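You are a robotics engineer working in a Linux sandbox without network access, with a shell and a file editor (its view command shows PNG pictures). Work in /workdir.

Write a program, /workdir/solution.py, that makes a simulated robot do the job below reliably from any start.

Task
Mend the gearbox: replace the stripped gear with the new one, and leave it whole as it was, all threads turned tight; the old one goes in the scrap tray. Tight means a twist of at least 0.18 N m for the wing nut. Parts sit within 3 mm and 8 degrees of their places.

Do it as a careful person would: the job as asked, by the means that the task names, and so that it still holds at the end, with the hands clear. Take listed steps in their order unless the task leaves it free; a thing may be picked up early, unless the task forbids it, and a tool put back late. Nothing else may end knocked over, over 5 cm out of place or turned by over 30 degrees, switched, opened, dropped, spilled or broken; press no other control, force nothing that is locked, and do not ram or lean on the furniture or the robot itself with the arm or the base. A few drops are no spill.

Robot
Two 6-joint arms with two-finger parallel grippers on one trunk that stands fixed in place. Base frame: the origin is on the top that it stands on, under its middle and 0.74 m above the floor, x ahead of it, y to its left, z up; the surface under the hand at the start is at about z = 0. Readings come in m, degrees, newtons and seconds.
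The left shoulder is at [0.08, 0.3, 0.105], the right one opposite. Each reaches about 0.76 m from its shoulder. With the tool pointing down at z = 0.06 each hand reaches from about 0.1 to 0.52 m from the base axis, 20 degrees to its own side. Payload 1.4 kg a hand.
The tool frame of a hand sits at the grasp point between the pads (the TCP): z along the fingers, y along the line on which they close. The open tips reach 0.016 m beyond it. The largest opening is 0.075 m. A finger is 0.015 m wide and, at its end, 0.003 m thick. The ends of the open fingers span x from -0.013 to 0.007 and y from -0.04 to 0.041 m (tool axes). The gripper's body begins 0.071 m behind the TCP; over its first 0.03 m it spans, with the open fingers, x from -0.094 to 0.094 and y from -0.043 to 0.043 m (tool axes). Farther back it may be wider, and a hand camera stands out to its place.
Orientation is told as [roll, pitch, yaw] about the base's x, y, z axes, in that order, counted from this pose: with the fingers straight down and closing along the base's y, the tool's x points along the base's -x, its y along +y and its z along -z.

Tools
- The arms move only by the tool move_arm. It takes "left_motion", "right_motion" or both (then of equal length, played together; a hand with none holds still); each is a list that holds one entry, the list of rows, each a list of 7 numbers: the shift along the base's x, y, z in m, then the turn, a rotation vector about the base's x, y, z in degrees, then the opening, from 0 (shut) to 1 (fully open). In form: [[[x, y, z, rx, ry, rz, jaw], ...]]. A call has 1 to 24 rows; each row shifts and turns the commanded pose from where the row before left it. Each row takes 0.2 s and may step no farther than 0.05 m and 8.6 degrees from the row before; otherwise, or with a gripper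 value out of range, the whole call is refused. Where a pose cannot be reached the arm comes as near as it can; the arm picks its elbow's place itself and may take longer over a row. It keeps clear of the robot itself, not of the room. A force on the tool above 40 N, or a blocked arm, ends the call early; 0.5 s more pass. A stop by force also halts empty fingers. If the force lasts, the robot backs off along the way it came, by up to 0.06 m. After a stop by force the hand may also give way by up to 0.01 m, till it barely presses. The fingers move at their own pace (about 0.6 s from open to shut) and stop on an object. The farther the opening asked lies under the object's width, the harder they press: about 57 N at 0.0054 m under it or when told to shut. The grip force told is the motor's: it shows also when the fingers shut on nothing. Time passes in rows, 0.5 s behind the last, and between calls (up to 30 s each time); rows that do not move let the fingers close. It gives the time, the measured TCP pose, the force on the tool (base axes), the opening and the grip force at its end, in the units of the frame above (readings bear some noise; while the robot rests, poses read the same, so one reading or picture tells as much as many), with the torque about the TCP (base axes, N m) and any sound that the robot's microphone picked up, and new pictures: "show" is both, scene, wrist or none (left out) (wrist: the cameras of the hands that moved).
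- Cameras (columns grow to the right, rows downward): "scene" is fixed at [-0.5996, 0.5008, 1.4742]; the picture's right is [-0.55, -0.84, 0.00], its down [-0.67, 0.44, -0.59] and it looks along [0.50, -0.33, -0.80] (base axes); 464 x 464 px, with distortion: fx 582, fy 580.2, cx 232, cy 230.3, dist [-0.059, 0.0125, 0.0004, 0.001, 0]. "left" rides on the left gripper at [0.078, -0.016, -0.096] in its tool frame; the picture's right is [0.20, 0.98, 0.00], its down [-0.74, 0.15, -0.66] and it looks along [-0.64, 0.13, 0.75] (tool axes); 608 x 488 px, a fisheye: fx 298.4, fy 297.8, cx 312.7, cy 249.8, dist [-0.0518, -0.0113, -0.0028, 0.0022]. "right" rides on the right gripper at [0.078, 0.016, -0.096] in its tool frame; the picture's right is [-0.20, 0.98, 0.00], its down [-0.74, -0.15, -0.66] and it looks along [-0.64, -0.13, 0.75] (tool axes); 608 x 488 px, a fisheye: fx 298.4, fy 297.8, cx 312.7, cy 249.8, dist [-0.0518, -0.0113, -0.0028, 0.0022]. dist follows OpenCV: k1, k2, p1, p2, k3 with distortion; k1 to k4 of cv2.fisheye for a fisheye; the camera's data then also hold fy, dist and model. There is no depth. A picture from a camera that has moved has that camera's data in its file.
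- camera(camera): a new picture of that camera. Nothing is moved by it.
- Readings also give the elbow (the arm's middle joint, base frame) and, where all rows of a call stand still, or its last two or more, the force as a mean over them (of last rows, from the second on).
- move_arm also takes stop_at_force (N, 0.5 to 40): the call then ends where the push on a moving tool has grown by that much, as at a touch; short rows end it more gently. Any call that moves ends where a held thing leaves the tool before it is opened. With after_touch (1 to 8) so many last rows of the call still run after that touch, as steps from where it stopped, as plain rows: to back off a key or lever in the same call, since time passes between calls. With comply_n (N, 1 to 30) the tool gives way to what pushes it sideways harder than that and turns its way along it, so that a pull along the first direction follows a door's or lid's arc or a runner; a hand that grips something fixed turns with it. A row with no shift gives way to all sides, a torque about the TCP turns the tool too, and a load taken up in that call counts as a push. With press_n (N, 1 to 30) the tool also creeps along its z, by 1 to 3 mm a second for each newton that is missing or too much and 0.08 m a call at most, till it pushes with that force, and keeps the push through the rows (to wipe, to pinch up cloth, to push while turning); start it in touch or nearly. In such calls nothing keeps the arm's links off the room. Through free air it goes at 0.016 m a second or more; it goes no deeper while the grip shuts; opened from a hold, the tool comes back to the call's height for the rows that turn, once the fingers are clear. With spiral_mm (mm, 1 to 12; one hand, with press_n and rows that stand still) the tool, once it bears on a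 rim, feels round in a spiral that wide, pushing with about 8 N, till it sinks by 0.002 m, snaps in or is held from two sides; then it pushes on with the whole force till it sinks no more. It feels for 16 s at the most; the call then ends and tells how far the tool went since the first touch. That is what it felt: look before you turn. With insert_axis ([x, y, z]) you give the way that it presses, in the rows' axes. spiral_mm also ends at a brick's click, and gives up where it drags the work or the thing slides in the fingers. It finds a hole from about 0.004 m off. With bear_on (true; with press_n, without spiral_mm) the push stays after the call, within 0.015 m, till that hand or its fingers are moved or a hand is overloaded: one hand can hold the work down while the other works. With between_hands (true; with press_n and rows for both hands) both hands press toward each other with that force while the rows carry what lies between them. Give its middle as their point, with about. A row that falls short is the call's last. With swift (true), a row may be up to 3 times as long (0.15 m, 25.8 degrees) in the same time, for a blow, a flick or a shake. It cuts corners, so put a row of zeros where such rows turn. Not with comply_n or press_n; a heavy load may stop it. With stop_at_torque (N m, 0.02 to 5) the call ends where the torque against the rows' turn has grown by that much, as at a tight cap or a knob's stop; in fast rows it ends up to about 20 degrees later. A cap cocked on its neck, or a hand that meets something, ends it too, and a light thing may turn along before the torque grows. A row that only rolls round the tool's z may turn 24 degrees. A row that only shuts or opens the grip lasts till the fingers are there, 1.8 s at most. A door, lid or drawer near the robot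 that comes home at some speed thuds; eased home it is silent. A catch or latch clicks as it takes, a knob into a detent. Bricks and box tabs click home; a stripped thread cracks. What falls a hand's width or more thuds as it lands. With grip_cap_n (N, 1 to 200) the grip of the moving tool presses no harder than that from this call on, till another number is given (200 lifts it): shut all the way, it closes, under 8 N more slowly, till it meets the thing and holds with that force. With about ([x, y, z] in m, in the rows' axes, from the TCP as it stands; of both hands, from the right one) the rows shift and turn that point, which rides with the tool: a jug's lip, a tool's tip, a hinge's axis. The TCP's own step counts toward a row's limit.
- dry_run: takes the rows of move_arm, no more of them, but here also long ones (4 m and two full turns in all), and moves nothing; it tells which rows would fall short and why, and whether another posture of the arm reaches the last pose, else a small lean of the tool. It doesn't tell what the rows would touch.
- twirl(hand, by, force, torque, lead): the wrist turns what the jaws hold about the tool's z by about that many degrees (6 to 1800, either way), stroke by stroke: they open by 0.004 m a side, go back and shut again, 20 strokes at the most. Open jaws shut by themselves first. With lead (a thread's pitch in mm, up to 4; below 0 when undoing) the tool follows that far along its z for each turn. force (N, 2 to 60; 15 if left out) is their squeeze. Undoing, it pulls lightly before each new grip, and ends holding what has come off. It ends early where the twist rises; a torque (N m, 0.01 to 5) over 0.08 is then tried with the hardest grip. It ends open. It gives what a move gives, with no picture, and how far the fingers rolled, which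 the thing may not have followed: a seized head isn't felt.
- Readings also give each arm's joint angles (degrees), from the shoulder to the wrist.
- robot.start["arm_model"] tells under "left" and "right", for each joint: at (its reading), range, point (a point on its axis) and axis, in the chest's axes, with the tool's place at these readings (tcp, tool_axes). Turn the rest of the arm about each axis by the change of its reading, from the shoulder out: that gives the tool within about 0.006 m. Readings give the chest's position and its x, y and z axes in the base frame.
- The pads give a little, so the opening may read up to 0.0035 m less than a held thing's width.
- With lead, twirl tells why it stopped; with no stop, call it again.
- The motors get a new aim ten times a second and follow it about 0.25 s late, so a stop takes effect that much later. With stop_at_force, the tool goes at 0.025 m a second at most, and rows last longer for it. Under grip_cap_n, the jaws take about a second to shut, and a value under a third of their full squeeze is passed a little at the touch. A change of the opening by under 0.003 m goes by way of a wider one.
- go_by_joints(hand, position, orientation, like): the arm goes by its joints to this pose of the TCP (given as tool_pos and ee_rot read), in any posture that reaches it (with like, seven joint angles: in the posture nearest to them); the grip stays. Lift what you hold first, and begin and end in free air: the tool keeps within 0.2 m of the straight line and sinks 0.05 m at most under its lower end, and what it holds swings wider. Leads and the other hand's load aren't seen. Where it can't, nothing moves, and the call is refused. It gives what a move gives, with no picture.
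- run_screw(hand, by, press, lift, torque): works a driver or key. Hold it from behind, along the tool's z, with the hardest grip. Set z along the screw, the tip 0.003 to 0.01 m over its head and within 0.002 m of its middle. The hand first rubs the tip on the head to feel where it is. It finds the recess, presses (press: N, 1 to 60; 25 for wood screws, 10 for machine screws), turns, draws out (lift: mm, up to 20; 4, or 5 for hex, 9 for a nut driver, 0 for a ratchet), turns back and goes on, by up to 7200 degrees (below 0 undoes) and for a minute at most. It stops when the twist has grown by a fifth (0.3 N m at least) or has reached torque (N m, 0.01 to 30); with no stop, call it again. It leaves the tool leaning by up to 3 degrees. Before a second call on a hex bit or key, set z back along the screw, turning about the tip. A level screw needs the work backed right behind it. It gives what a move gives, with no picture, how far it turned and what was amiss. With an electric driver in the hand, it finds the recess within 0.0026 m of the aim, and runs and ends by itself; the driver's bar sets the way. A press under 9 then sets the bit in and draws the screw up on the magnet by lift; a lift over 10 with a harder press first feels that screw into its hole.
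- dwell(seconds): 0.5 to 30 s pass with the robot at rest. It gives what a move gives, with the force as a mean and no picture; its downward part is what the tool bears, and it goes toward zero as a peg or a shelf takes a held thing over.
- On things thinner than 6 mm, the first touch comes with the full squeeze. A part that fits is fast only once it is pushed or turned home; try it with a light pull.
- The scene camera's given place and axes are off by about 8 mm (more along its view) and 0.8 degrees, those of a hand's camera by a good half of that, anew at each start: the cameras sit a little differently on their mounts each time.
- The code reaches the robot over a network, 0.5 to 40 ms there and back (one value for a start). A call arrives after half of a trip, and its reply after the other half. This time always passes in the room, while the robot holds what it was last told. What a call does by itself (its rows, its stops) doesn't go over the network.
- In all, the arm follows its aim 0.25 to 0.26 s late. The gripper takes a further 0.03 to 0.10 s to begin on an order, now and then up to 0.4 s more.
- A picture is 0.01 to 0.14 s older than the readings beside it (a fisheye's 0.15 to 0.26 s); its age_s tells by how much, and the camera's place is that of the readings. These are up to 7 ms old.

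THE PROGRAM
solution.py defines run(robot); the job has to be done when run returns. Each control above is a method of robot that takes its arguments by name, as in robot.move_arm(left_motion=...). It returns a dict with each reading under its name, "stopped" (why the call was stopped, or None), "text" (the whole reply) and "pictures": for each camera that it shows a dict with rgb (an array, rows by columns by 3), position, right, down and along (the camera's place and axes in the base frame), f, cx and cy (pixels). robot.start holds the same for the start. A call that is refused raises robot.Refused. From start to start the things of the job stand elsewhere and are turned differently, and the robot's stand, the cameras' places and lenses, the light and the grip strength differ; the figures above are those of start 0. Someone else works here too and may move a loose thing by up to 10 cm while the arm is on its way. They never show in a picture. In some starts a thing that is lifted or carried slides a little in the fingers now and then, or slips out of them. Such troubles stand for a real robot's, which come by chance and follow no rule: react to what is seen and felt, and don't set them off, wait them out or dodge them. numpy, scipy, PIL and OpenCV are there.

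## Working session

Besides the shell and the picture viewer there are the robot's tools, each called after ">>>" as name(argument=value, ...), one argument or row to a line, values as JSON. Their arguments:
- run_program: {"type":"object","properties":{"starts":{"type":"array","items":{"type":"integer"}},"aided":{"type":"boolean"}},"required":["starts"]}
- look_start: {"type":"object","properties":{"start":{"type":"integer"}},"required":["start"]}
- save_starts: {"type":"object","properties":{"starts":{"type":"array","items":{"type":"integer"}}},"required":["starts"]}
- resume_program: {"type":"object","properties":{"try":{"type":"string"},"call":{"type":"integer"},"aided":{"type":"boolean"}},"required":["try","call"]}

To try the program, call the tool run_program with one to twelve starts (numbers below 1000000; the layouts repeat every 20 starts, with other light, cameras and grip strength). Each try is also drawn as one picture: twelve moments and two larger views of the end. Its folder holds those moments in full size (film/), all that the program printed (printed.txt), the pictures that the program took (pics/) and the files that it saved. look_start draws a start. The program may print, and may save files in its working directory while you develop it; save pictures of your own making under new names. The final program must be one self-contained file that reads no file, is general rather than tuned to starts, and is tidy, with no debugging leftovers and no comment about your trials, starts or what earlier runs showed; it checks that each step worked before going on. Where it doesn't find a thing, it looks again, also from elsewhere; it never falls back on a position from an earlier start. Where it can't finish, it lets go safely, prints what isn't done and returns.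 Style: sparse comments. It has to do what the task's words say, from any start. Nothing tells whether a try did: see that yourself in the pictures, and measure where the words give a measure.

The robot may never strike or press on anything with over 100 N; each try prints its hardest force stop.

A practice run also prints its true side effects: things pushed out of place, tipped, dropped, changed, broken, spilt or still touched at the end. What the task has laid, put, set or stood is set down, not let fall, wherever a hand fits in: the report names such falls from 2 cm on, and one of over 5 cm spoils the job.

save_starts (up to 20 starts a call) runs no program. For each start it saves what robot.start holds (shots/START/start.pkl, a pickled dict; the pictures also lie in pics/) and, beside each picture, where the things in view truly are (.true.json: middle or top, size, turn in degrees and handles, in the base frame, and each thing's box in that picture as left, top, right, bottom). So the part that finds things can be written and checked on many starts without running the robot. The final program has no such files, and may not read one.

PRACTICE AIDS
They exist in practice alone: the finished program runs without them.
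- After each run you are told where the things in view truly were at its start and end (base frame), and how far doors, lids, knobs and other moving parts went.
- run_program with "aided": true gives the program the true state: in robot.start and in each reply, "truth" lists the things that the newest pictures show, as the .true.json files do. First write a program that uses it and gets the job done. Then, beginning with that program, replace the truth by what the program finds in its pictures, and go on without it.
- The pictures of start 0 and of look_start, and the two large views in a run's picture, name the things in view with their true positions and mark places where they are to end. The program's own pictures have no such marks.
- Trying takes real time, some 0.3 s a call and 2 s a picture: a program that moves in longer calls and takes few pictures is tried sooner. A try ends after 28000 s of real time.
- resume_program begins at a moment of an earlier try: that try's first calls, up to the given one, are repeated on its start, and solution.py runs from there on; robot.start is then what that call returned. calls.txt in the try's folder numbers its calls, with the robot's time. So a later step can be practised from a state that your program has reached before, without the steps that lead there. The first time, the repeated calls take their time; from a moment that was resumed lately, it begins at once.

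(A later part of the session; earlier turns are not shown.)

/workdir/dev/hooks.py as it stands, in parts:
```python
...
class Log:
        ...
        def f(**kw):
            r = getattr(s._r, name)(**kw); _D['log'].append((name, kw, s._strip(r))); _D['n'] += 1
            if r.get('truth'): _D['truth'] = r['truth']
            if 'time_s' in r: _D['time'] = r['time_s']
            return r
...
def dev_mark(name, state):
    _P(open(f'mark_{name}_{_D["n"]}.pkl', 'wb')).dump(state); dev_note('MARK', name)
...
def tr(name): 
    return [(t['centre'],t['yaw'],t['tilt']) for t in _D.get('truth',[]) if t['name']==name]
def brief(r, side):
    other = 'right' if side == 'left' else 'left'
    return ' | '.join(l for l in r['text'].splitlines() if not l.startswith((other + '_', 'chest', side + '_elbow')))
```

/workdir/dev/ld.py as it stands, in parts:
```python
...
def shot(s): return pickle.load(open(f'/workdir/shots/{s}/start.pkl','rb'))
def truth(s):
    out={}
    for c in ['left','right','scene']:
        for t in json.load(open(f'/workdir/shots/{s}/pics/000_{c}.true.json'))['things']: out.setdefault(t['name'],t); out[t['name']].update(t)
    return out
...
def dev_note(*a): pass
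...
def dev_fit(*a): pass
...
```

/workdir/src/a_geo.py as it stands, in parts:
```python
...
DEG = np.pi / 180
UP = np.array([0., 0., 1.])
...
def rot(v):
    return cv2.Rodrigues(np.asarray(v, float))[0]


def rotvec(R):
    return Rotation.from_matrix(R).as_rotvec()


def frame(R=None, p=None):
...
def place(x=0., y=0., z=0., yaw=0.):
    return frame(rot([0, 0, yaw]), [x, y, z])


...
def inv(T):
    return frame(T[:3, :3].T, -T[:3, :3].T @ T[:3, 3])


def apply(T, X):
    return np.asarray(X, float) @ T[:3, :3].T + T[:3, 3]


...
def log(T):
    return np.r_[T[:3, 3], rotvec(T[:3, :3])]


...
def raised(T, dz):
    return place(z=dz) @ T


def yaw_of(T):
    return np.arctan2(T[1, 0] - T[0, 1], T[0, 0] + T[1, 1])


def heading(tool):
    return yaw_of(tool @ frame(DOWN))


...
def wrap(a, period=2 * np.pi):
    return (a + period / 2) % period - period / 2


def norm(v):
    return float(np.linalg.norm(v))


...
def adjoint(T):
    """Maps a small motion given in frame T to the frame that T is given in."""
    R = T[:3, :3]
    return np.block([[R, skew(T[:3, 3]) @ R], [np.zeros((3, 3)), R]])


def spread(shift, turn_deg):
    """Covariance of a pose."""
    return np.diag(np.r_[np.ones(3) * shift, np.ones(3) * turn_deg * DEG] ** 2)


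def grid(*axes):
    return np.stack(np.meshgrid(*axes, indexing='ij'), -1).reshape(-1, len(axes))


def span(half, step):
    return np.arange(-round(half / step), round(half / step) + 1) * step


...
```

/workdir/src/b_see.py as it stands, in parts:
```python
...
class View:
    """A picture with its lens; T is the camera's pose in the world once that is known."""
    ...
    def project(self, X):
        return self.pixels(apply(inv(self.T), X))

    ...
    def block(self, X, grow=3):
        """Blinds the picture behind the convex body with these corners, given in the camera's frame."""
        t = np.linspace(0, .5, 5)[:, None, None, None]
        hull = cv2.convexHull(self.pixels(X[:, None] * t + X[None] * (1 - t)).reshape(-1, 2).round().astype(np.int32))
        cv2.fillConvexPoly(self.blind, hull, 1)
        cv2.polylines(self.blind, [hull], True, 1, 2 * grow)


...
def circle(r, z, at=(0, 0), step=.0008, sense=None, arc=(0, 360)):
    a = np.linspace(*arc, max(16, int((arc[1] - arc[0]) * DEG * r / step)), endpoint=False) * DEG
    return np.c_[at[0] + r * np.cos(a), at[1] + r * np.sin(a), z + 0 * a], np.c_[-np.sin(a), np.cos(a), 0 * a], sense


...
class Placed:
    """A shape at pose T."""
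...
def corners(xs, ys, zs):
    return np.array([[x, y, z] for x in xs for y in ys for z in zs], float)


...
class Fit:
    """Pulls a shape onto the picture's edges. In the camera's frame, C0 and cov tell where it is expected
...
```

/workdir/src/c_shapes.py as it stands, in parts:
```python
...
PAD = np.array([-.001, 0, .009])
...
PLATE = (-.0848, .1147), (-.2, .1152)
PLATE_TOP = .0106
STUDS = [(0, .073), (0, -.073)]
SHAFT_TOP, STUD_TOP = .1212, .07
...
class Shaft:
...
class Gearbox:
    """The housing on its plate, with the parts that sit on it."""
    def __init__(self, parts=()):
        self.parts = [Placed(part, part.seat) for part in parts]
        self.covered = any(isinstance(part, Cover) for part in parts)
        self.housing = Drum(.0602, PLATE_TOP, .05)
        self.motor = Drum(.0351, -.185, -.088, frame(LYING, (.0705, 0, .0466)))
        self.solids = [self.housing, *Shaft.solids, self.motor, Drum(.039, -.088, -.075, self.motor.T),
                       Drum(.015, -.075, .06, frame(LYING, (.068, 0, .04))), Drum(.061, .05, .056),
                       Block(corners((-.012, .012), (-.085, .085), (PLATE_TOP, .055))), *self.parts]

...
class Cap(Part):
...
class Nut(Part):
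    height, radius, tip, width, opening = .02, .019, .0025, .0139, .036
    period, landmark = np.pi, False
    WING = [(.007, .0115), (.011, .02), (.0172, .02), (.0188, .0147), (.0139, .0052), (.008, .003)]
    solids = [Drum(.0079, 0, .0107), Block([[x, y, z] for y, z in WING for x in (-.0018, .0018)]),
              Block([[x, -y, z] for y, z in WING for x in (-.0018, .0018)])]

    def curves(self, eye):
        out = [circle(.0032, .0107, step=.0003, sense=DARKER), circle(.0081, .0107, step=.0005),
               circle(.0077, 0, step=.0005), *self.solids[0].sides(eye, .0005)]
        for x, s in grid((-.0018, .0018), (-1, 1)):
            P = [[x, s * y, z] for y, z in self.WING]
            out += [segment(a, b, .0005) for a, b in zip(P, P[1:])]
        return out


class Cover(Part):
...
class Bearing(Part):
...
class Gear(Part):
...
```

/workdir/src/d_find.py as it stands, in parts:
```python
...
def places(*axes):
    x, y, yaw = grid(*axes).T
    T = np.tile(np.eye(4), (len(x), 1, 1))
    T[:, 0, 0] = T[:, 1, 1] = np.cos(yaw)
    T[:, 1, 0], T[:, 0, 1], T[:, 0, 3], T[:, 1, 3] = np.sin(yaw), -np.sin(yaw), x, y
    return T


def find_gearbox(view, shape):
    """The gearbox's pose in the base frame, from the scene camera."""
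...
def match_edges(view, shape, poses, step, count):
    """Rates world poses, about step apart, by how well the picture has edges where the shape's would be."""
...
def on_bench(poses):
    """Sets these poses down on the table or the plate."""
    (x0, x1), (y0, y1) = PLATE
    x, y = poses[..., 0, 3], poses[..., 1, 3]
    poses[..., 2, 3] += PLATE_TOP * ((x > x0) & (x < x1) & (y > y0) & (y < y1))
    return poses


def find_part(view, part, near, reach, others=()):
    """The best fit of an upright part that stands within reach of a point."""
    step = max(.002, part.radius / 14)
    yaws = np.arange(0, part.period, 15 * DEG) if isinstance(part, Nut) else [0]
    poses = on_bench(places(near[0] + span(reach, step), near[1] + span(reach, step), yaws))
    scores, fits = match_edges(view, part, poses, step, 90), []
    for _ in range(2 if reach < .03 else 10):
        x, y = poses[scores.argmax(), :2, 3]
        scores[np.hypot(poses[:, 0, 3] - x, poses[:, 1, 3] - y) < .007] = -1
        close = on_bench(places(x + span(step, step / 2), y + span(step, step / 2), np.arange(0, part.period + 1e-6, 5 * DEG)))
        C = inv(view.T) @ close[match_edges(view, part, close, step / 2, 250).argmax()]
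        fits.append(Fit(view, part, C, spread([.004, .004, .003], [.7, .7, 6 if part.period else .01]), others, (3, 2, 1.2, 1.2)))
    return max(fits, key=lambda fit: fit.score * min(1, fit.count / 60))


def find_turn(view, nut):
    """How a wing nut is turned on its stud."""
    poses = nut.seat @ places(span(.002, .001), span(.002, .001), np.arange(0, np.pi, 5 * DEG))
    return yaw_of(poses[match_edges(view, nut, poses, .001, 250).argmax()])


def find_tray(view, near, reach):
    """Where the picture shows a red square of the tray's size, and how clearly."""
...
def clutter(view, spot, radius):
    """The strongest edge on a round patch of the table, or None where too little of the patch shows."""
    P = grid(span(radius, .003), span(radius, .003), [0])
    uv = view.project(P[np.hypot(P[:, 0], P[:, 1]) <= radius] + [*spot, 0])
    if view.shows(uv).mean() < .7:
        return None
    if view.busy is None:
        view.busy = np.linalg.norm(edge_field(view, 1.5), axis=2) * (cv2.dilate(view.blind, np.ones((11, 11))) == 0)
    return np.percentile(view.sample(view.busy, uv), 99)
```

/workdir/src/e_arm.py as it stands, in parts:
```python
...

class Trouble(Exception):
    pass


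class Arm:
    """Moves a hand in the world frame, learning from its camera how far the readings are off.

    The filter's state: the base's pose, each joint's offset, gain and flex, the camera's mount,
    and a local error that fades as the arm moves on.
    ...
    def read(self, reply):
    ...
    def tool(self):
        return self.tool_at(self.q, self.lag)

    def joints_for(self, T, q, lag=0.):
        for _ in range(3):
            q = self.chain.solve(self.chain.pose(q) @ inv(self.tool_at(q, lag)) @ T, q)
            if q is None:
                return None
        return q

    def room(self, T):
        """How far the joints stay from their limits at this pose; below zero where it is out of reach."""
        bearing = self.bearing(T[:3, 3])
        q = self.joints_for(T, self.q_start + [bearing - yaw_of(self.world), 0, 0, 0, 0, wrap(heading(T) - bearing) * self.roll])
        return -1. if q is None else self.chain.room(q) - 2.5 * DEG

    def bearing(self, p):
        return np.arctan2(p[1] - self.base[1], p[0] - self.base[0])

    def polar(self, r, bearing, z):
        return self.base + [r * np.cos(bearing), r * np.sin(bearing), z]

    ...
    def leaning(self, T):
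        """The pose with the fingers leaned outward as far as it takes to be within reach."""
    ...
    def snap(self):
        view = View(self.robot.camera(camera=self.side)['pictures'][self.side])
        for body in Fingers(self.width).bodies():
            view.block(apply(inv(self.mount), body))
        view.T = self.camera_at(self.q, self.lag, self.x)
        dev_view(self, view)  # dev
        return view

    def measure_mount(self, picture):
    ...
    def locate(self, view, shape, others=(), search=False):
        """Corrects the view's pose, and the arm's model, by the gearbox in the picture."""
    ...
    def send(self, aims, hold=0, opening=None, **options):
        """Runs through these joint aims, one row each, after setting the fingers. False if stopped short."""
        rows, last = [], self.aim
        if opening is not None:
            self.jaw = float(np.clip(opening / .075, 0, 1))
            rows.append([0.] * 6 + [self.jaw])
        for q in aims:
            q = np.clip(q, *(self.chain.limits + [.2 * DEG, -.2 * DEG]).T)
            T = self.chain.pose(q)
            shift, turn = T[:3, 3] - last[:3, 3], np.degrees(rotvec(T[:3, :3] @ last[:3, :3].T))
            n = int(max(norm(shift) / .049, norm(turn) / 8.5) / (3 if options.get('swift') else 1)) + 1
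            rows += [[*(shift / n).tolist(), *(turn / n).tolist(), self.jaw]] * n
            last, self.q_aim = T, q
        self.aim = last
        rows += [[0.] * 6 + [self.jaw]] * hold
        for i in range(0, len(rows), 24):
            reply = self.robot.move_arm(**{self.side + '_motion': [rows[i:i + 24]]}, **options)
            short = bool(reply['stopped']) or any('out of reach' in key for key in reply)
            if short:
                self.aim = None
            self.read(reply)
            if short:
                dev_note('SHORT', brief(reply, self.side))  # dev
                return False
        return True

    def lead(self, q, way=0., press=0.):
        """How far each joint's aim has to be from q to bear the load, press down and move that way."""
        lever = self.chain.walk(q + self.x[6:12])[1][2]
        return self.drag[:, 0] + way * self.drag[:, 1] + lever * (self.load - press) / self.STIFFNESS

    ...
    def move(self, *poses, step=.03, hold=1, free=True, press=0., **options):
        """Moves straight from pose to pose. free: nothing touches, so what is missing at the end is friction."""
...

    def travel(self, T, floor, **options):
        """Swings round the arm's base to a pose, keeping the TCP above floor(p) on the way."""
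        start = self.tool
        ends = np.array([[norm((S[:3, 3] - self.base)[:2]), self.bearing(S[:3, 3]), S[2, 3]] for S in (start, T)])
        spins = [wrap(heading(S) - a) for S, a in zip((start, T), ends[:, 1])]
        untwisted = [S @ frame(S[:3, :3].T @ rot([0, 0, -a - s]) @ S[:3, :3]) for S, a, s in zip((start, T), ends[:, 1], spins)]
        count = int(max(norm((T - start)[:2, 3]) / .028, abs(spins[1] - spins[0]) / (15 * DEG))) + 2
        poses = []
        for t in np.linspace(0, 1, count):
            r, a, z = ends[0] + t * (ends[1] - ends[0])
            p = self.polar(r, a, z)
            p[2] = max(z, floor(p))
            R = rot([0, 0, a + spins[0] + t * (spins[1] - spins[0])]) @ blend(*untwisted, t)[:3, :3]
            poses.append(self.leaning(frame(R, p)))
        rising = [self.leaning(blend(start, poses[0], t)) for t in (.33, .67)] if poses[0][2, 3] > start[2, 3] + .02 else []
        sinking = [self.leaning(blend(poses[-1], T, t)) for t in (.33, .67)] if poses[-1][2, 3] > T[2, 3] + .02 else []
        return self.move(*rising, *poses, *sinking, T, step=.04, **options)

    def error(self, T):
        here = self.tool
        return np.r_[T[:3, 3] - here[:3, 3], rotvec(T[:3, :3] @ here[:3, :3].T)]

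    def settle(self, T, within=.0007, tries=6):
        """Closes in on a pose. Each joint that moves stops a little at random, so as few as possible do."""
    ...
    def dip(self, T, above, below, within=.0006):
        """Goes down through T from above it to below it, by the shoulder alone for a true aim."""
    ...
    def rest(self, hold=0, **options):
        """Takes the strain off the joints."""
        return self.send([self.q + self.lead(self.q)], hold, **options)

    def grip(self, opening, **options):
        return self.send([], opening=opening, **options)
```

View /tmp/m.png

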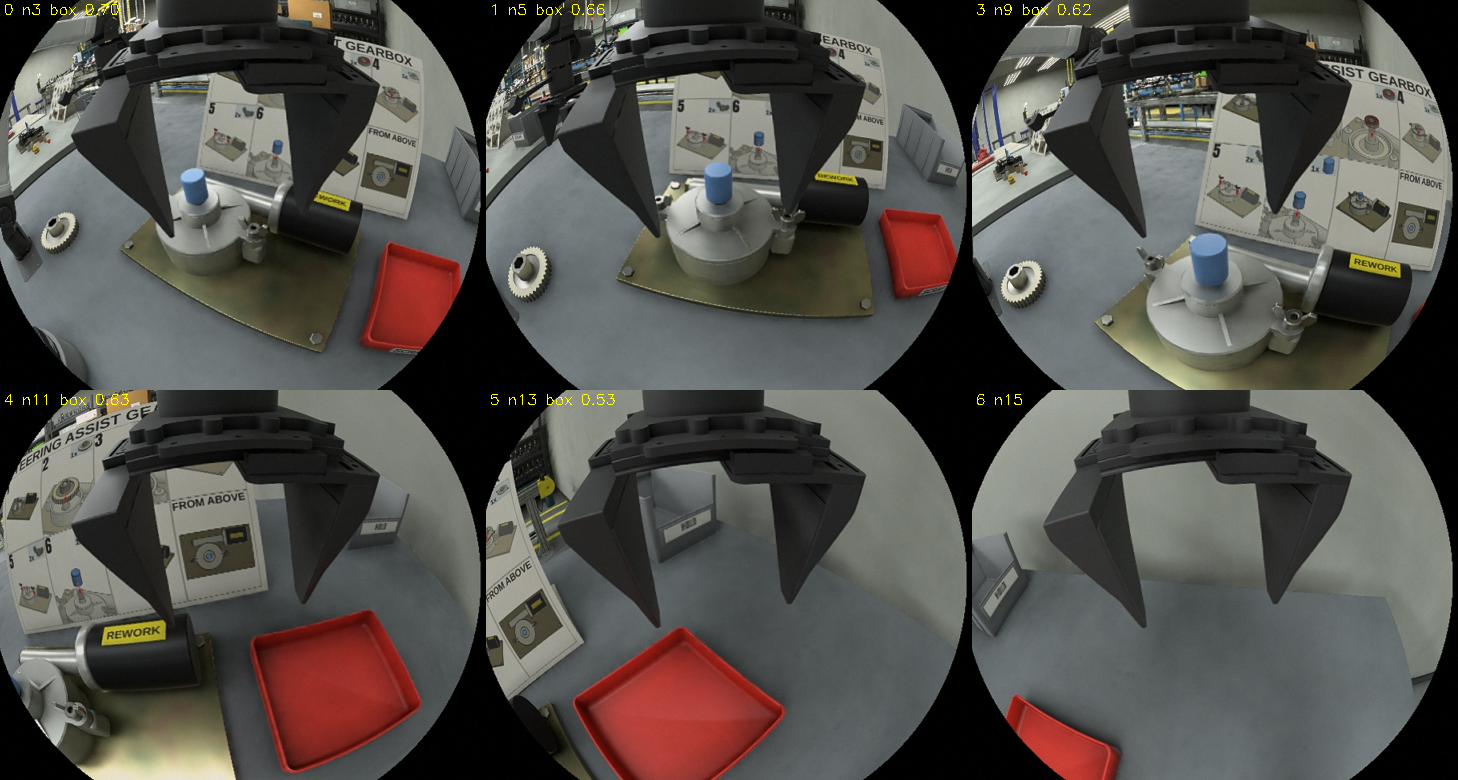

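```bash
cd /workdir; cp -r src /tmp/src_c4; python - <<'E'
import re
p='src/e_arm.py'; s=open(p).read()
s=s.replace('''class Trouble(Exception):
    pass

''','''class Trouble(Exception):
    pass


class Lost(Trouble):
    pass

''')
s=s.replace('''    def bearing(self, p):
''','''    def passes(self, poses):
        """Whether the arm gets through these poses without meeting a limit or the robot's body."""
        rows, last, q = [], self.aim, self.q
        for T in poses[::-(len(poses) // 20 + 1)][::-1]:
            q = self.joints_for(T, q)
            if q is None or self.chain.room(q) < DEG:
                return False
            S = self.chain.pose(q + self.lead(q))
            rows.append([*(S - last)[:3, 3].tolist(), *np.degrees(rotvec(S[:3, :3] @ last[:3, :3].T)).tolist(), 1.])
            last = S
        return 'fall short' not in self.robot.dry_run(**{self.side + '_motion': [rows]})['text']

    def bearing(self, p):
''')
s=s.replace('''            self.read(reply)
            if short:
                dev_note('SHORT', brief(reply, self.side))  # dev
                return False
''','''            self.read(reply)
            short and dev_note('SHORT', brief(reply, self.side))  # dev
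            if self.held and self.width < self.held.width - .004:
                raise Lost(f'the {self.held.name} has slipped out of the fingers')
            if short:
                return False
''')
s=s.replace('''    def travel(self, T, floor, **options):
        """Swings round the arm's base to a pose, keeping the TCP above floor(p) on the way."""''','''    def route(self, T, floor):
        """Poses that swing round the arm's base to T, keeping the TCP above floor(p) on the way."""''')
s=s.replace("        return self.move(*rising, *poses, *sinking, T, step=.04, **options)\n","        return [*rising, *poses, *sinking, T]\n")
open(p,'w').write(s)

p='src/c_shapes.py'; s=open(p).read()
s=s.replace("self.parts = [Placed(part, part.seat) for part in parts]","self.parts = [Placed(part, part.pose) for part in parts]")
s=s.replace("height, radius, tip, width, opening = .02, .019, .0025, .0139, .036","height, radius, tip, width, opening = .02, .019, .002, .0141, .036")
open(p,'w').write(s)

p='src/d_find.py'; s=open(p).read()
a=s.index('def find_part'); b=s.index('def find_turn')
s=s[:a]+'''def find_part(view, part, near, reach, others=(), taken=()):
    """The best fit of an upright part that stands within reach of a point, but at none of the points taken."""
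    step, winged = max(.002, part.radius / 14), isinstance(part, Nut)
    poses = on_bench(places(near[0] + span(reach, step), near[1] + span(reach, step), np.arange(0, 180 if winged else 1, 15) * DEG))
    scores, fits = match_edges(view, part, poses, step, 90), []
    for x, y in taken:
        scores[np.hypot(poses[:, 0, 3] - x, poses[:, 1, 3] - y) < .015] = -1
    for _ in range(2 if reach < .03 else 10):
        x, y = poses[scores.argmax(), :2, 3]
        scores[np.hypot(poses[:, 0, 3] - x, poses[:, 1, 3] - y) < .007] = -1
        close = on_bench(places(x + span(step, step / 2), y + span(step, step / 2), np.arange(0, part.period + 1e-6, 5 * DEG)))
        rating, yaws = match_edges(view, part, close, step / 2, 250), np.arctan2(close[:, 1, 0], close[:, 0, 0])
        for _ in range(3 if winged else 1):
            best = rating.argmax()
            rating[np.abs(wrap(yaws - yaws[best], np.pi)) < 20 * DEG] = -1
            cov = spread([.004, .004, .003], [.7, .7, 6 if part.period else .01])
            fits.append(Fit(view, part, inv(view.T) @ close[best], cov, others, (3, 2, 1.2, 1.2)))
    return max(fits, key=lambda fit: fit.score * min(1, fit.count / 60))


def find_on_shaft(view, part, others=()):
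    """The best fit of a part that is anywhere on its shaft or stud."""
    top, yaws = STUD_TOP if isinstance(part, Nut) else SHAFT_TOP, np.arange(0, part.period + 1e-6, 5 * DEG)
    poses = np.array([place(*part.seat[:2, 3], z, yaw) for z, yaw in grid(np.arange(part.seat[2, 3], top, .001), yaws)])
    C = inv(view.T) @ poses[match_edges(view, part, poses, .001, 250).argmax()]
    return Fit(view, part, C, spread([.0007, .0007, .003], [1, 1, 4 if part.period else .01]), others, (3, 2, 1.2, 1.2))


'''+s[b:]
open(p,'w').write(s)
E
cat > src/f_job.py <<'E'
# ---------------------------------------------------------------- the job

TIGHT = .38
NUT_TILT = 12 * DEG
WORK_AREA = (-.33, .12), (-.56, .62)


def centred(hold):
    """A part's pose in the tool's frame as the flat pads make it: with its axis midway between them."""
    return frame(rot([-hold[1, 2], 0, 0]) @ hold[:3, :3], hold[:3, 3] * [1, 0, 1])


def inside(box, p):
    """How far a point lies inside a rectangle; below zero outside it."""
    (x0, x1), (y0, y1) = box
    return min(p[0] - x0, x1 - p[0], p[1] - y0, y1 - p[1])


class Job:
    def __init__(self, robot):
        self.robot, self.arms, self.views, self.tray, self.kept_free = robot, {}, [], None, None
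        self.cap, self.cover = Cap('cap', place(z=.092)), Cover('cover', place(z=.056))
        self.nuts = [Nut(f'{name} wing nut', place(*at, .0637)) for name, at in zip(('first', 'second'), STUDS)]
        self.bearing = Bearing('bearing', place(z=.069))
        self.old, self.new = Gear('stripped gear', place(z=.033)), Gear('new gear', place(z=.033))
        self.mounted, self.loose = [self.old, self.bearing, self.cover, *self.nuts, self.cap], []

    # looking

    def gearbox(self, but=None):
        parts = [part for part in self.mounted if part is not but]
        return Gearbox([part for part in parts if self.cover not in parts or not isinstance(part, (Gear, Bearing))])

    def look(self, arm, search=False):
        """Takes a picture; measures from it what the hand holds and where the hand is."""
        view, others = arm.snap(), []
        if arm.held:
            if not isinstance(arm.held, Nut):
                self.measure_hold(arm, view)
            others = [Placed(arm.held, inv(arm.mount) @ arm.hold)]
        view.located = arm.locate(view, self.gearbox(), others, search)
        return view

    def measure_hold(self, arm, view):
        part, to_part = arm.held, adjoint(inv(arm.hold) @ frame(p=PAD))
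        cov = to_part @ spread([.002, .0004, .002], [1, 4, 3]) @ to_part.T
        if not part.period:
            cov[5], cov[:, 5], cov[5, 5] = 0, 0, 1e-8
        C0 = inv(arm.mount) @ centred(arm.hold)
        others = [Placed(Shaft(), inv(view.T))]
        fit = max((Fit(view, part, C0, cov, others, s) for s in ((2, 1.2, 1.2), (8, 5, 3, 2, 1.2))), key=lambda f: f.score)
        dev_fit('held', view, fit, inv(C0) @ fit.C)  # dev
        if fit.score > .35:
            arm.hold = arm.mount @ fit.C

    def calibrate(self, arm):
        arm.measure_mount(self.robot.start['pictures'][arm.side])
        distance, toward = norm(arm.base), arm.bearing([0, 0])
        arm.move(arm.facing(arm.base + (arm.tool[:3, 3] - arm.base) * [.8, .8, 0] + .17 * UP, 12 * DEG))
        found = 0
        for short, turn, z, tilt, spin in [(.09, 0, .19, 15, 0), (.08, 10, .17, 10, -30), (.08, -10, .17, 10, 30), (.02, 0, .17, 22, 0)] * 2:
            p = arm.polar(min(distance - short, .38), toward + turn * DEG, z)
            arm.move(arm.leaning(arm.facing(p, tilt * DEG, spin * DEG)), hold=2)
            found += self.look(arm, search=not found).located
            if found == 4:
                return
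        raise Trouble(f'the {arm.side} camera does not make out the gearbox')

    def aside(self, arm, r, degrees, z=0.):
        """The point at distance r from the arm's base, that many degrees to its own side."""
        return arm.polar(r, arm.outward * degrees * DEG + yaw_of(arm.world), z)

    def survey(self, arm):
        for r, degrees in ((.22, -50), (.26, -10), (.26, 30), (.24, 70)):
            p = self.aside(arm, r, degrees, .15)
            if inside(WORK_AREA, p) > 0:
                self.go(arm, arm.facing(p, 5 * DEG))
                self.views.append(self.look(arm))

    def seek(self, view, part, near, reach):
        """Updates a loose part's pose if the view shows it."""
        twins = [other.pose[:2, 3] for other in self.loose if other is not part and type(other) is type(part)]
        fit = find_part(view, part, near, reach, [Placed(self.gearbox(), inv(view.T))], twins)
        dev_fit(part.name, view, fit, view.T @ fit.C)  # dev
        if fit.score < .45 or fit.count < 50:
            return False
        T = view.T @ fit.C
        turn = wrap(yaw_of(T) - yaw_of(part.pose), part.period) if part.period else 0
        part.pose = place(*T[:3, 3], yaw_of(part.pose) + turn)
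        return True

    def search(self, arm, part):
        """Looks over the arm's side of the table, first where the part was last."""
        near = part.pose[:2, 3]
        above = arm.polar(np.clip(norm(near - arm.base[:2]), .16, .4), arm.bearing(near), .12)
        spots = [self.aside(arm, r, degrees, .15) for r, degrees in grid((.19, .29), np.arange(-50, 101, 30))]
        for p in [above] + sorted(spots, key=lambda p: norm(p[:2] - near)):
            if inside(WORK_AREA, p) > -.02:
                self.go(arm, arm.leaning(arm.facing(p)), opening=.075)
                view = self.look(arm)
                if self.seek(view, part, near, .012) or self.seek(view, part, p[:2], .12):
                    return True
        return False

    def on_shaft(self, view, part):
        """The part's pose if the view shows it on its shaft or stud."""
        fit = find_on_shaft(view, part, [Placed(self.gearbox(but=part), inv(view.T))])
        dev_fit('shaft ' + part.name, view, fit, inv(part.seat) @ view.T @ fit.C)  # dev
        T = view.T @ fit.C
        if fit.score > .4 and fit.count > 40:
            return place(*part.seat[:2, 3], max(T[2, 3], part.seat[2, 3]), yaw_of(T))

    def spot_tray(self, view, near, reach):
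        middle, score = find_tray(view, near, reach)
        dev_note('tray', middle, round(score, 2))  # dev
        return middle if score > .2 else None

    # getting about

    def route(self, arm, T, higher=0.):
        hang = arm.tool[2, 3] - (arm.tool @ arm.hold)[2, 3] if arm.held else .016
        margin = .095 + (arm.held.radius if arm.held else .03)

        def floor(p):
            away = min(norm(p[:2]), norm(p[:2] - [.07, -.14]) + .04) - margin
            return hang + higher + np.clip(.134 - away, .05, .134)

        return arm.route(T, floor)

    def go(self, arm, T, **options):
        """Travels to a pose, clear of the gearbox, the other hand and what lies on the table."""
        for other in self.arms.values():
            if other is not arm and norm(other.tool[:2, 3] - T[:2, 3]) < .3:
                self.withdraw(other)
        if not any(arm.move(*self.route(arm, T, higher), step=.04, **options) for higher in (0, .03)):
            raise Trouble(f'the {arm.side} hand is held up on its way')

    def withdraw(self, arm):
        self.go(arm, arm.facing(self.aside(arm, .24, 25, .15), 8 * DEG))

    def nearest(self, p):
        return min(self.arms.values(), key=lambda arm: norm(arm.base[:2] - p[:2]) - .01 * arm.outward)

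    def obstacles(self, but=None):
        """Upright cylinders (x, y, radius, height) that the hands keep out of."""
        out = [(*arm.base[:2], .06, .16) for arm in self.arms.values()] + [(*self.pole, .07, 1.)]
        out += [(0, 0, .062, .088), (0, 0, .015, .125), *[(*at, .02, .085) for at in STUDS], (.07, .03, .025, .06)]
        out += [(.07, y, .04, .085) for y in (-.09, -.125, -.16)]
        out += [(*part.pose[:2, 3], part.radius, part.pose[2, 3] + part.height) for part in self.loose if part is not but]
        return np.array(out + ([] if self.tray is None or but is self.old else [(*self.tray, .105, .03)]))

    def clearance(self, T, part):
        """How far the open hand stays from everything but the part."""
        half = part.opening / 2
        X = apply(T, np.vstack([corners((-.006, .007), (-half - .003, half + .003), [.016]),
                                corners((-.03, .007), (-half - .008, half + .008), [-.012]),
                                corners((-.053, .007), (-half - .02, half + .02), [-.04]),
                                corners([-.093], (-half - .02, 0, half + .02), [-.057]),
                                corners((0, .05), (-.045, 0, .045), [-.071]), corners([.1], (-.035, 0, .035), (-.071, -.11))]))
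        x, y, r, h = self.obstacles(part).T[:, :, None]
        return np.maximum(np.hypot(X[:, 0] - x, X[:, 1] - y) - r, X[:, 2] - h).min()

    def choose(self, arm, part, options):
        """Of (cost, pose) pairs, the cheapest pose that leaves the hand room and that the arm can get to."""
        rated = [(cost - min(self.clearance(T, part), .015), T) for cost, T in options
                 if abs(wrap(heading(T) - arm.bearing(T[:3, 3]))) < 110 * DEG and arm.room(raised(T, .005)) > 0]
        for _, T in sorted(rated, key=lambda option: option[0]):
            inward = frame(p=arm.base - arm.polar(.005, arm.bearing(T[:3, 3]), .003)) @ T
            if self.clearance(T, part) > 0 and arm.passes([*self.route(arm, arm.leaning(raised(T, .04))), T, inward]):
                return T

    def stance(self, arm, part):
        """The heading and the least tilt with which the arm can carry a part up and down the shaft."""
        if isinstance(part, Nut):
            return 90 * DEG, NUT_TILT
        yaw = 0. if part is self.cover else arm.bearing([0, 0])
        for tilt in np.arange(0, 36) * DEG:
            if arm.room(place(z=SHAFT_TOP + .014) @ part.grasp(yaw, tilt)) > (.5 + .4 * part.weight) * DEG:
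                return yaw, tilt
        raise Trouble(f'the {arm.side} hand cannot reach the shaft')

    # taking and leaving

    def close_on(self, arm, part, T):
        arm.settle(T, .001, 3)
        arm.rest(opening=0)
        if abs(arm.width - part.width) > .003:
            arm.grip(part.opening)
            return False
        self.take(arm, part)
        return True

    def take(self, arm, part):
        arm.held, arm.hold = part, centred(inv(arm.tool) @ part.pose)
        for group in (self.mounted, self.loose):
            if part in group:
                group.remove(part)

    def let_go(self, arm, rise):
        part, arm.load = arm.held, 0.
        arm.rest()
        part.pose, arm.held = arm.tool @ arm.hold, None
        arm.grip(part.opening)
        arm.move(arm.leaning(raised(arm.tool, rise)), step=.012, free=False)

    def take_off(self, arm, part):
        """Draws a part up off the shaft."""
        z = part.pose[2, 3]
        T = place(z=z) @ part.grasp(*self.stance(arm, part))
        self.go(arm, arm.leaning(raised(T, max(.035, .137 - z - part.tip))), opening=part.opening)
        self.look(arm)
        for _ in range(3):
            arm.move(T, step=.012)
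            self.look(arm)
            if self.close_on(arm, part, T):
                break
            arm.move(arm.leaning(raised(T, .03)), step=.012)
        else:
            raise Trouble(f'the fingers do not get hold of the {part.name}')
        self.look(arm)
        arm.load = part.weight
        for extra in (0, .005, .012):
            arm.move(arm.leaning(raised(T, SHAFT_TOP + .013 + extra - z)), step=.008, free=False)
            self.look(arm)
            if (arm.tool @ arm.hold)[2, 3] > SHAFT_TOP + .006:
                return
        raise Trouble(f'the {part.name} does not come off the shaft')

    def free_spots(self, arm, part):
        """Places on the table or the plate where the part can wait, the best first."""
        things = self.obstacles(part)[:, :3]
        if self.kept_free is not None and part is not self.cover and self.cover in self.mounted:
            things = np.vstack([things, [*self.kept_free[:2], self.cover.radius]])
        spots = []
        for r, degrees in grid(np.arange(.22, .35, .02), np.arange(-60, 100, 5)):
            p = self.aside(arm, r, degrees)
            edge = inside(PLATE, p)
            p[2] = PLATE_TOP * (edge > 0)
            gap = min((np.hypot(*(things[:, :2] - p[:2]).T) - things[:, 2]).min(), abs(edge) + .015) - max(part.radius, .03)
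            if gap > .02 and inside(WORK_AREA, p) > 0 and WORK_AREA[0][0] + part.radius < p[0] < 0:
                spots.append((.5 * norm(p) - 2 * min(gap, .06) + abs(r - .29) + 10 * p[2], p))
        return (p for _, p in sorted(spots, key=lambda spot: spot[0]) if self.is_clear(p, part.radius + .012))

    def is_clear(self, spot, radius):
        for view in sorted(self.views, key=lambda view: norm(view.T[:3, 3] + .2 * view.T[:3, 2] - spot))[:3]:
            edges = clutter(view, spot, radius)
            if edges is not None:
                return edges < .45
        return False

    def upright(self, arm, p, facing):
        """The tool's pose that has the held part stand upright at p, with the hand at about that heading."""
        T = place(*p) @ inv(arm.hold)
        return place(*p, wrap(facing - heading(T))) @ inv(arm.hold)

    def set_down(self, arm, p):
        part = arm.held
        T = self.choose(arm, part, [(abs(spin) * 1e-4, self.upright(arm, p, arm.bearing(p) + spin * DEG)) for spin in span(60, 20)])
        if T is None:
            return False
        self.go(arm, arm.leaning(raised(T, .025)))
        self.look(arm)
        arm.move(raised(self.upright(arm, p, heading(T)), -.005), step=.005, free=False)
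        if (arm.tool @ arm.hold)[2, 3] > p[2] + .012:
            return False
        self.let_go(arm, .05)
        self.loose.append(part)
        self.seek(self.look(arm), part, p, .015)
        return True

    def park(self, arm):
        if not any(self.set_down(arm, spot) for spot in self.free_spots(arm, arm.held)):
            raise Trouble(f'there is no room for the {arm.held.name}')

    def scrap(self, arm):
        moved = False
        for _ in range(4):
            self.go(arm, arm.leaning(self.upright(arm, [*self.tray, .08], arm.bearing(self.tray))))
            view = self.look(arm)
            for solid in arm.held.solids:
                rims = np.vstack([circle(solid.r0, z, step=.02)[0] for z in (solid.z0, solid.z1)])
                view.block(apply(inv(arm.mount) @ arm.hold, rims))
            seen = self.spot_tray(view, self.tray, .12)
            if seen is None:
                continue
            there = norm(seen - self.tray) < .025
            if moved or not there:
                self.tray, moved = seen, True
            if there and self.set_down(arm, np.r_[self.tray, .004]):
                return
        raise Trouble('the stripped gear does not go into the tray')

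    def best_grasp(self, arm, part, yaw, tilt):
        options = []
        for turn in np.arange(0, 2 * np.pi - 1e-6, part.period or 15 * DEG):
            T = part.pose @ part.grasp(yaw + turn, tilt)
            options.append((.004 * abs(wrap(heading(T) - arm.bearing(T[:3, 3]) if part.period else turn)), T))
        return self.choose(arm, part, options)

    def pick_up(self, arm, part, T):
        """Takes a loose part at about the grasp T; False if it is not where it was or the fingers miss it."""
        grasp, was = inv(part.pose) @ T, part.pose
        self.go(arm, arm.leaning(raised(T, .04)), opening=part.opening)
        if not self.seek(self.look(arm), part, was[:2, 3], .012) or abs(wrap(yaw_of(part.pose) - yaw_of(was))) > 15 * DEG:
            return False
        if not (arm.move(raised(part.pose @ grasp, .003), step=.01) and self.seek(self.look(arm), part, part.pose[:2, 3], .006)
                and self.close_on(arm, part, part.pose @ grasp)):
            arm.move(arm.leaning(raised(arm.tool, .05)), step=.012)
            return False
        self.look(arm)
        arm.load = part.weight
        arm.move(arm.leaning(raised(arm.tool, .035)), step=.01, free=False)
        return True

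    def fetch(self, arm, part):
        """Picks a loose part up, held the way it has to be for the gearbox; if need be it is first moved to a better place."""
        yaw, tilt = self.stance(arm, part)
        for _ in range(6):
            if not self.search(arm, part):
                raise Trouble(f'the {part.name} is not to be seen')
            for other in (tilt, 0, 15 * DEG, 30 * DEG):
                T = self.best_grasp(arm, part, yaw, other)
                if T is not None:
                    break
            else:
                raise Trouble(f'the {part.name} is out of reach')
            if self.pick_up(arm, part, T):
                if other == tilt:
                    return
                self.park(arm)
        raise Trouble(f'the fingers do not get hold of the {part.name}')

    def recover(self, arm):
        """Finds out whether a part that has slipped is on the gearbox or on the table."""
        part, arm.held, arm.load = arm.held, None, 0.
        at = arm.tool @ arm.hold
        arm.grip(part.opening)
        pose = None
        if norm(at[:2, 3] - part.seat[:2, 3]) < .03:
            self.go(arm, arm.leaning(arm.facing(part.seat[:3, 3] * [1, 1, 0] + .15 * UP, 10 * DEG)), opening=.075)
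            pose = self.on_shaft(self.look(arm), part)
        part.pose = place(*at[:2, 3], 0, yaw_of(at)) if pose is None else pose
        (self.loose if pose is None else self.mounted).append(part)

    # putting together

    def over_seat(self, arm, facing, z):
        """The tool's pose that has the held part in line with its seat, its underside at height z."""
        part = arm.held
        turn = wrap(facing - heading(part.seat @ inv(arm.hold)))
        if part.period and not isinstance(part, Nut):
            turn -= wrap(turn, part.period)
        return place(*part.seat[:2, 3], z, turn) @ inv(arm.hold)

    def enter(self, arm, facing):
        """Threads the held part's bore over the end of the shaft."""
        self.go(arm, arm.leaning(self.over_seat(arm, facing, SHAFT_TOP + .013)))
        self.look(arm)
        for dx, dy in [(0, 0), (0, 0), (1, 0), (-1, 0), (0, 1), (0, -1), (2, 0), (-2, 0)]:
            arm.move(arm.leaning(self.over_seat(arm, facing, SHAFT_TOP + .006)), step=.006)
            self.look(arm)
            arm.dip(frame(p=rot([0, 0, facing]) @ [.0012 * dx, .0012 * dy, 0]) @ self.over_seat(arm, facing, SHAFT_TOP), .004, .01)
            self.look(arm)
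            dev_note('ENTER', arm.held.name, (log(arm.tool @ arm.hold) * [1e3, 1e3, 1e3, 57.3, 57.3, 57.3]).round(1))  # dev
            if (arm.tool @ arm.hold)[2, 3] < SHAFT_TOP - .004:
                return
        raise Trouble(f'the {arm.held.name} does not go on')

    def put_on(self, arm):
        part = arm.held
        facing, z = self.stance(arm, part)[0], part.seat[2, 3]
        self.enter(arm, facing)
        if part.period:
            arm.move(self.over_seat(arm, facing, z + .028), step=.006, free=False)
            self.look(arm)
            arm.settle(self.over_seat(arm, facing, z + .028), .001, 2)
        for wiggle in (0, 2, 4, 8, 16, 32):
            T = self.over_seat(arm, facing, z)
            if wiggle:
                turns = [place(yaw=s * wiggle * DEG) @ raised(T, max(0, -arm.error(T)[2] - .004)) for s in (1, -1, 0)]
                arm.move(*turns, step=.006, free=False, press=3)
            arm.move(T, step=.005, free=False, press=6 + wiggle / 2, hold=2)
            self.look(arm)
            dev_note('SEAT', part.name, (log(arm.tool @ arm.hold) * [1e3, 1e3, 1e3, 57.3, 57.3, 57.3]).round(1), arm.reply[arm.side + '_force'], tr(part.name))  # dev
            if (arm.tool @ arm.hold)[2, 3] < z + .0022:
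                self.let_go(arm, .14 - z - part.tip)
                part.pose = part.seat
                self.mounted.append(part)
                self.on_shaft(self.look(arm), part)  # dev
                return
        raise Trouble(f'the {part.name} does not go home')

    # wing nuts

    def spin(self, arm, nut):
        """The hand's heading, counted from the line from the arm's base to the nut's stud."""
        return wrap(heading(arm.tool) - arm.bearing(nut.seat[:3, 3]))

    def at_nut(self, arm, nut, spin, z):
        """The tool's pose for a nut whose underside is at height z."""
        facing = arm.bearing(nut.seat[:3, 3]) + spin
        return self.over_seat(arm, facing, z) if arm.held else place(*nut.seat[:2, 3], z) @ nut.grasp(facing, NUT_TILT)

    def swing(self, arm, nut, spin, z, step=23, **options):
        """Turns the hand about the nut's stud, step degrees to a row."""
        start = self.spin(arm, nut)
        spins = np.linspace(start, spin, int(abs(spin - start) / (step * DEG)) + 2)[1:]
        return arm.move(*[self.at_nut(arm, nut, s, z) for s in spins], step=1, swift=step > 8.5, **options)

    def regrip(self, arm, nut, spin, z):
        """Opens the fingers, swings them round and takes the nut again."""
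        arm.rest()
        self.swing(arm, nut, spin, z, opening=.05)
        for within in (.002, .001, .001):
            T = self.at_nut(arm, nut, spin, z)
            if norm(arm.error(T)[:3]) > 1.5 * within:
                arm.settle(T, within, 2)
            arm.rest(opening=0)
            if abs(arm.width - nut.width) < .003:
                return
            arm.grip(.05)
            self.look(arm)
        raise Trouble(f'the fingers do not get hold of the {nut.name}')

    def comes_free(self, arm, low):
        """Tries with a light pull whether the nut in the fingers, held at height low before, is off its thread."""
        arm.move(raised(arm.tool, .008), step=.003, free=False)
        dev_note('PULL', round((arm.tool[2, 3] - low) * 1000, 1), arm.reply[arm.side + '_force'], tr('wing nut'))  # dev
        return arm.tool[2, 3] > low + .0045

    def unscrew(self, arm, nut):
        z = nut.pose[2, 3]
        self.go(arm, arm.leaning(self.at_nut(arm, nut, 0, z + .04)), opening=.05)
        yaw = find_turn(self.look(arm), nut)
        spin = wrap(yaw + 90 * DEG - arm.bearing(nut.seat[:3, 3]) + 15 * DEG, np.pi) - 15 * DEG
        self.swing(arm, nut, spin, z + .04)
        arm.move(self.at_nut(arm, nut, spin, z), step=.008)
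        self.look(arm)
        arm.settle(self.at_nut(arm, nut, spin, z), .0012, 3)
        for stroke in range(24):
            self.regrip(arm, nut, spin, z)
            low, hold = arm.tool[2, 3], inv(arm.tool) @ place(*nut.seat[:2, 3], z, heading(arm.tool) + 90 * DEG)
            self.swing(arm, nut, 90 * DEG, z + .009, free=False)
            dev_note('UNDO', stroke, arm.width, round((arm.tool[2, 3] - low) * 1000, 1), arm.reply[arm.side + '_force'], tr('wing nut'))  # dev
            if arm.tool[2, 3] > low + .002 and self.comes_free(arm, low + .001):
                nut.pose = arm.tool @ hold
                self.take(arm, nut)
                arm.move(arm.leaning(raised(arm.tool, .02)), step=.008, free=False)
                return
            z, spin = min(z + .0005, STUD_TOP), -90 * DEG
        raise Trouble(f'the {nut.name} does not come off')

    def start_thread(self, arm):
        nut, spin = arm.held, 15 * DEG
        for shift in (0, 0, .0015, -.0015, .003, -.003):
            self.go(arm, arm.leaning(self.at_nut(arm, nut, spin, STUD_TOP + .015)))
            self.look(arm)
            arm.move(self.at_nut(arm, nut, spin, STUD_TOP + .008), step=.006)
            self.look(arm)
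            arm.dip(self.at_nut(arm, nut, spin, STUD_TOP) @ frame(p=[shift, 0, 0]), .004, .005, .0008)
            self.swing(arm, nut, -90 * DEG, STUD_TOP - .002, 8, press=3, free=False, stop_at_torque=.25)
            if not self.comes_free(arm, arm.tool[2, 3] - .001):
                return
        raise Trouble(f'the {nut.name} does not catch the thread')

    def tighten(self, arm, nut, z, idle):
        """Turns on in small steps till the twist is enough, or the wrist is at its end."""
        for spin in np.arange(self.spin(arm, nut) - 4 * DEG, -106 * DEG, -4 * DEG):
            arm.move(self.at_nut(arm, nut, spin, z), step=1, free=False)
            twist = arm.reply[arm.side + '_moment'][2] - idle
            dev_note('TIGHT', round(twist, 2), np.degrees(arm.q_aim - arm.q)[5].round(1), round(self.spin(arm, nut) / DEG), tr('wing nut'))  # dev
            if twist > TIGHT:
                return True
        return False

    def screw_on(self, arm):
        nut = arm.held
        self.start_thread(arm)
        arm.held, nut.pose = None, nut.seat
        self.mounted.append(nut)
        z, idle, snug = STUD_TOP - .0005, [], False
        for stroke in range(24):
            self.regrip(arm, nut, min(self.spin(arm, nut) + np.pi, 95 * DEG), z)
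            z = max(z - .0005, nut.seat[2, 3])
            free = not snug and self.swing(arm, nut, -90 * DEG, z, 8, hold=0, free=False, stop_at_torque=.1)
            twist, usual = arm.reply[arm.side + '_moment'][2], np.median(idle) if len(idle) > 2 else .1
            dev_note('RUN', stroke, free, twist, arm.width, round(self.spin(arm, nut) / DEG), tr('wing nut'))  # dev
            if free and twist < usual + .1:
                idle.append(twist)
            elif self.tighten(arm, nut, z, usual):
                break
            else:
                snug = arm.reply[arm.side + '_moment'][2] > usual + .1
        else:
            raise Trouble(f'the {nut.name} does not get tight')
        arm.rest()
        arm.grip(.05)
        arm.move(arm.leaning(raised(arm.tool, .04)), step=.01, free=False)
        self.on_shaft(self.look(arm), nut)  # dev
        if stroke < 8:
            raise Trouble(f'the {nut.name} jams before it is down')

    # the whole job

    def begin(self):
        picture = self.robot.start['pictures']['scene']
        for _ in range(3):
            base = find_gearbox(View(picture), self.gearbox())
            if base is not None:
                break
            picture = self.robot.camera(camera='scene')['pictures']['scene']
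        else:
            raise Trouble('the gearbox is not to be seen')
        self.pole = inv(base)[:2, 3]
        arms = [Arm(self.robot, side, base) for side in ('right', 'left')]
        for arm in arms:
            self.arms[arm.side] = arm
            self.calibrate(arm)
            self.survey(arm)
        ahead = [(view, view.T[:2, 3] + .12 * view.T[:2, 2] / norm(view.T[:2, 2])) for view in self.views]
        self.tray, score = max((find_tray(view, near, .14) for view, near in ahead), key=lambda found: found[1])
        dev_note('tray', self.tray, score)  # dev
        if score < .2:
            raise Trouble('the scrap tray is not to be seen')
        if not (any(self.seek(view, self.new, near, .15) for view, near in ahead[::-1]) or any(self.search(arm, self.new) for arm in arms[::-1])):
            raise Trouble('the new gear is not to be seen')
        self.loose.append(self.new)
        self.kept_free = next(self.free_spots(self.nearest([0, 0]), self.cover), None)

    def handle(self, part, leave):
        """Takes the part from where it is and hands it to leave; after a slip it is taken again."""
        arm = self.nearest(self.tray if part is self.old else part.pose[:2, 3] if part is self.new else part.seat[:2, 3])
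        for _ in range(4):
            try:
                if part not in self.mounted:
                    self.fetch(arm, part)
                elif isinstance(part, Nut):
                    self.unscrew(arm, part)
                else:
                    self.take_off(arm, part)
                return leave(arm)
            except Lost:
                dev_note('LOST', part.name, arm.tool[:3, 3], arm.reply['text'][-300:]), dev_mark('lost', self)  # dev
                self.recover(arm)
        raise Trouble(f'the {part.name} keeps slipping out of the fingers')

    def steps(self):
        for part in (self.cap, *self.nuts, self.cover, self.bearing):
            yield f'take off the {part.name}', part, self.park
        yield 'scrap the stripped gear', self.old, self.scrap
        for part in (self.new, self.bearing, self.cover, *self.nuts[::-1], self.cap):
            yield f'fit the {part.name}', part, self.screw_on if isinstance(part, Nut) else self.put_on

    def stand_down(self):
        """Puts down what the hands still hold and takes them clear."""
        for arm in self.arms.values():
            try:
                if arm.held:
                    self.park(arm)
                arm.grip(.075 if arm.tool[2, 3] > .13 else max(arm.width, .05))
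                self.withdraw(arm)
            except (Trouble, self.robot.Refused) as trouble:
                print(f'The {arm.side} hand stays where it is: {trouble}.')


def run(robot):
    job = Job(robot)
    steps = list(job.steps())
    try:
        job.begin()
        while steps:
            job.handle(*steps[0][1:])
            steps.pop(0)
        print('The gearbox is mended.')
    except (Trouble, robot.Refused) as trouble:
        print(f'Stopped: {trouble}. Not done: {", ".join(step[0] for step in steps)}.')
    job.stand_down()
E
python - <<'E'
p='/workdir/src/d_find.py'; s=open(p).read()
s=s.replace('''    P = grid(span(radius, .003), span(radius, .003), [0])
    uv = view.project(P[np.hypot(P[:, 0], P[:, 1]) <= radius] + [*spot, 0])''','''    P = grid(span(radius, .003), span(radius, .003), [0])
    uv = view.project(P[np.hypot(P[:, 0], P[:, 1]) <= radius] + spot)''')
s=s.replace("poses = nut.seat @ places(span(.002, .001)","poses = place(*nut.pose[:3, 3]) @ places(span(.002, .001)")
open(p,'w').write(s)
E
cat > dev/plan.py <<'E'
exec(open('/workdir/dev/ld.py').read())
exec(open('/workdir/src/f_job.py').read())
class FR:
    def __init__(s,st): s.start=st
for k in range(20):
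    t=truth(k); g=t['gearbox cover']['centre']; base=place(g[0],g[1]); J=Job(FR(shot(k))); J.pole=inv(base)[:2,3]
    for side in('right','left'): J.arms[side]=Arm(J.robot,side,base)
    J.tray=np.array(t['scrap tray']['centre'][:2])-g[:2]; J.new.pose=place(*(np.array(t['new gear']['centre'][:2])-g[:2])); J.loose.append(J.new)
    J.is_clear=lambda *a:True
    J.kept_free=next(J.free_spots(J.nearest([0,0]),J.cover),None); out=[]
    for part in (J.cap,*J.nuts,J.cover,J.bearing):
        A=J.nearest(part.seat[:2,3]); J.mounted.remove(part); sp=list(J.free_spots(A,part)); p=sp[0] if sp else None
        y,tl=J.stance(A,part)
        ex=''
        if isinstance(part,Nut): ex=' rm%.0f'%(min(A.room(J.at_nut(A,part,s*DEG,z)) for s in range(-100,96,15) for z in(.0637,.08))/DEG)+'/%.0f'%(min(A.room(J.at_nut(A,part,s*DEG,.104)) for s in range(-100,91,19))/DEG)
        out.append(f"{A.side[0]}{tl/DEG:.0f} n{len(sp)} "+('NONE' if p is None else f"({p[0]*1e3:.0f},{p[1]*1e3:.0f}{'P' if p[2] else ''})")+ex)
        if p is not None: part.pose=place(*p); J.loose.append(part)
    print(k,' | '.join(out), 'new',J.stance(J.arms['left'],J.new)[1]/DEG//1)
E
python dev/plan.py
```

```text
0 l5 n37 (-6,161) | l12 n34 (-120,25) rm12/7 | r12 n34 (-120,-125) rm8/3 | l8 n65 (-70,464) | l4 n30 (-250,530) new 9.0
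1 l2 n44 (-120,-25) | l12 n40 (-14,158) rm13/7 | l12 n37 (-225,479) rm8/3 | l4 n31 (-52,398) | l1 n6 (-193,413) new 7.0
2 l2 n49 (-120,-25) | l12 n45 (-33,238) rm13/7 | l12 n44 (-201,476) rm8/3 | l4 n22 (-38,412) | l1 n11 (-276,499) new 7.0
3 l5 n98 (-160,-43) | l12 n84 (-130,30) rm11/6 | l12 n78 (-70,393) rm4/-2 | l8 n20 (-1,226) | l5 n56 (-182,454) new 9.0
4 r5 n8 (-120,-25) | l12 n109 (-21,189) rm8/3 | r12 n4 (-33,-149P) rm12/7 | r8 n34 (-154,-513) | r4 n2 (-24,-476) new 16.0
5 l0 n37 (-176,479) | l12 n12 (-143,413) rm13/7 | l12 n9 (-91,501) rm11/5 | l2 n3 (-2,398) | l0 n4 (-219,419) new 5.0
6 l5 n35 (-3,162) | l12 n32 (-175,579) rm12/7 | r12 n41 (-20,-514) rm12/7 | l10 n23 (-2,498) | l5 n4 (-143,513) new 9.0
7 l8 n56 (-120,75) | l12 n52 (-154,563) rm11/5 | r12 n54 (-120,-75) rm11/5 | l13 n26 (-8,440) | l8 n22 (-274,579) new 12.0
8 l5 n78 (-160,-43) | l12 n64 (-21,175) rm12/6 | l12 n47 (-130,30) rm4/-1 | l8 n70 (-86,380) | l5 n42 (-24,248) new 9.0
9 l5 n84 (-0,200) | l12 n71 (-64,158) rm12/6 | l12 n65 (-160,442) rm4/-1 | l8 n2 (-180,-8) | l5 n36 (-276,479) new 9.0
10 r5 n8 (-120,-25) | l12 n83 (-120,125) rm8/3 | r12 n4 (-32,-148P) rm12/7 | r8 n34 (-154,-513) | r4 n2 (-24,-476) new 16.0
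11 r5 n7 (-130,-42) | l12 n92 (-35,170) rm8/3 | r12 n4 (-32,-149P) rm12/7 | r8 n34 (-154,-513) | r4 n2 (-24,-476) new 16.0
12 l2 n48 (-120,-25) | l12 n44 (-14,158) rm13/7 | l12 n38 (-37,257) rm8/3 | l4 n63 (-70,414) | l1 n30 (-250,480) new 7.0
13 l8 n67 (-8,160) | l12 n61 (-120,75) rm11/5 | r12 n53 (-120,-75) rm11/5 | l13 n81 (-8,440) | l8 n57 (-81,159) new 12.0
14 l0 n31 (-176,479) | l12 n10 (-143,413) rm12/7 | l12 n7 (-117,509) rm11/5 | l2 n2 (-2,398) | l0 n4 (-219,419) new 5.0
15 l5 n94 (-71,361) | l12 n71 (-18,303) rm11/6 | l12 n68 (-128,446) rm4/-2 | l8 n4 (-180,-8) | l5 n43 (-251,476) new 9.0
16 l5 n60 (-120,25) | l12 n56 (-43,175) rm12/7 | r12 n34 (-120,-125) rm8/3 | l8 n80 (-21,411) | l4 n52 (-178,520) new 9.0
17 l5 n32 (-176,579) | l12 n8 (-143,512) rm12/7 | r12 n40 (-20,-515) rm12/7 | l10 n14 (-1,393) | l5 n20 (-50,560) new 9.0
18 l0 n16 (-226,499) | l12 n4 (-219,419) rm12/7 | l12 n1 (-171,539) rm11/5 | l2 n15 (-28,446) | l0 n0 NONE new 5.0
19 l5 n62 (-120,25) | l12 n58 (-154,513) rm12/7 | r12 n34 (-120,-125) rm8/3 | l8 n24 (-8,390) | l4 n27 (-275,529) new 9.0
```

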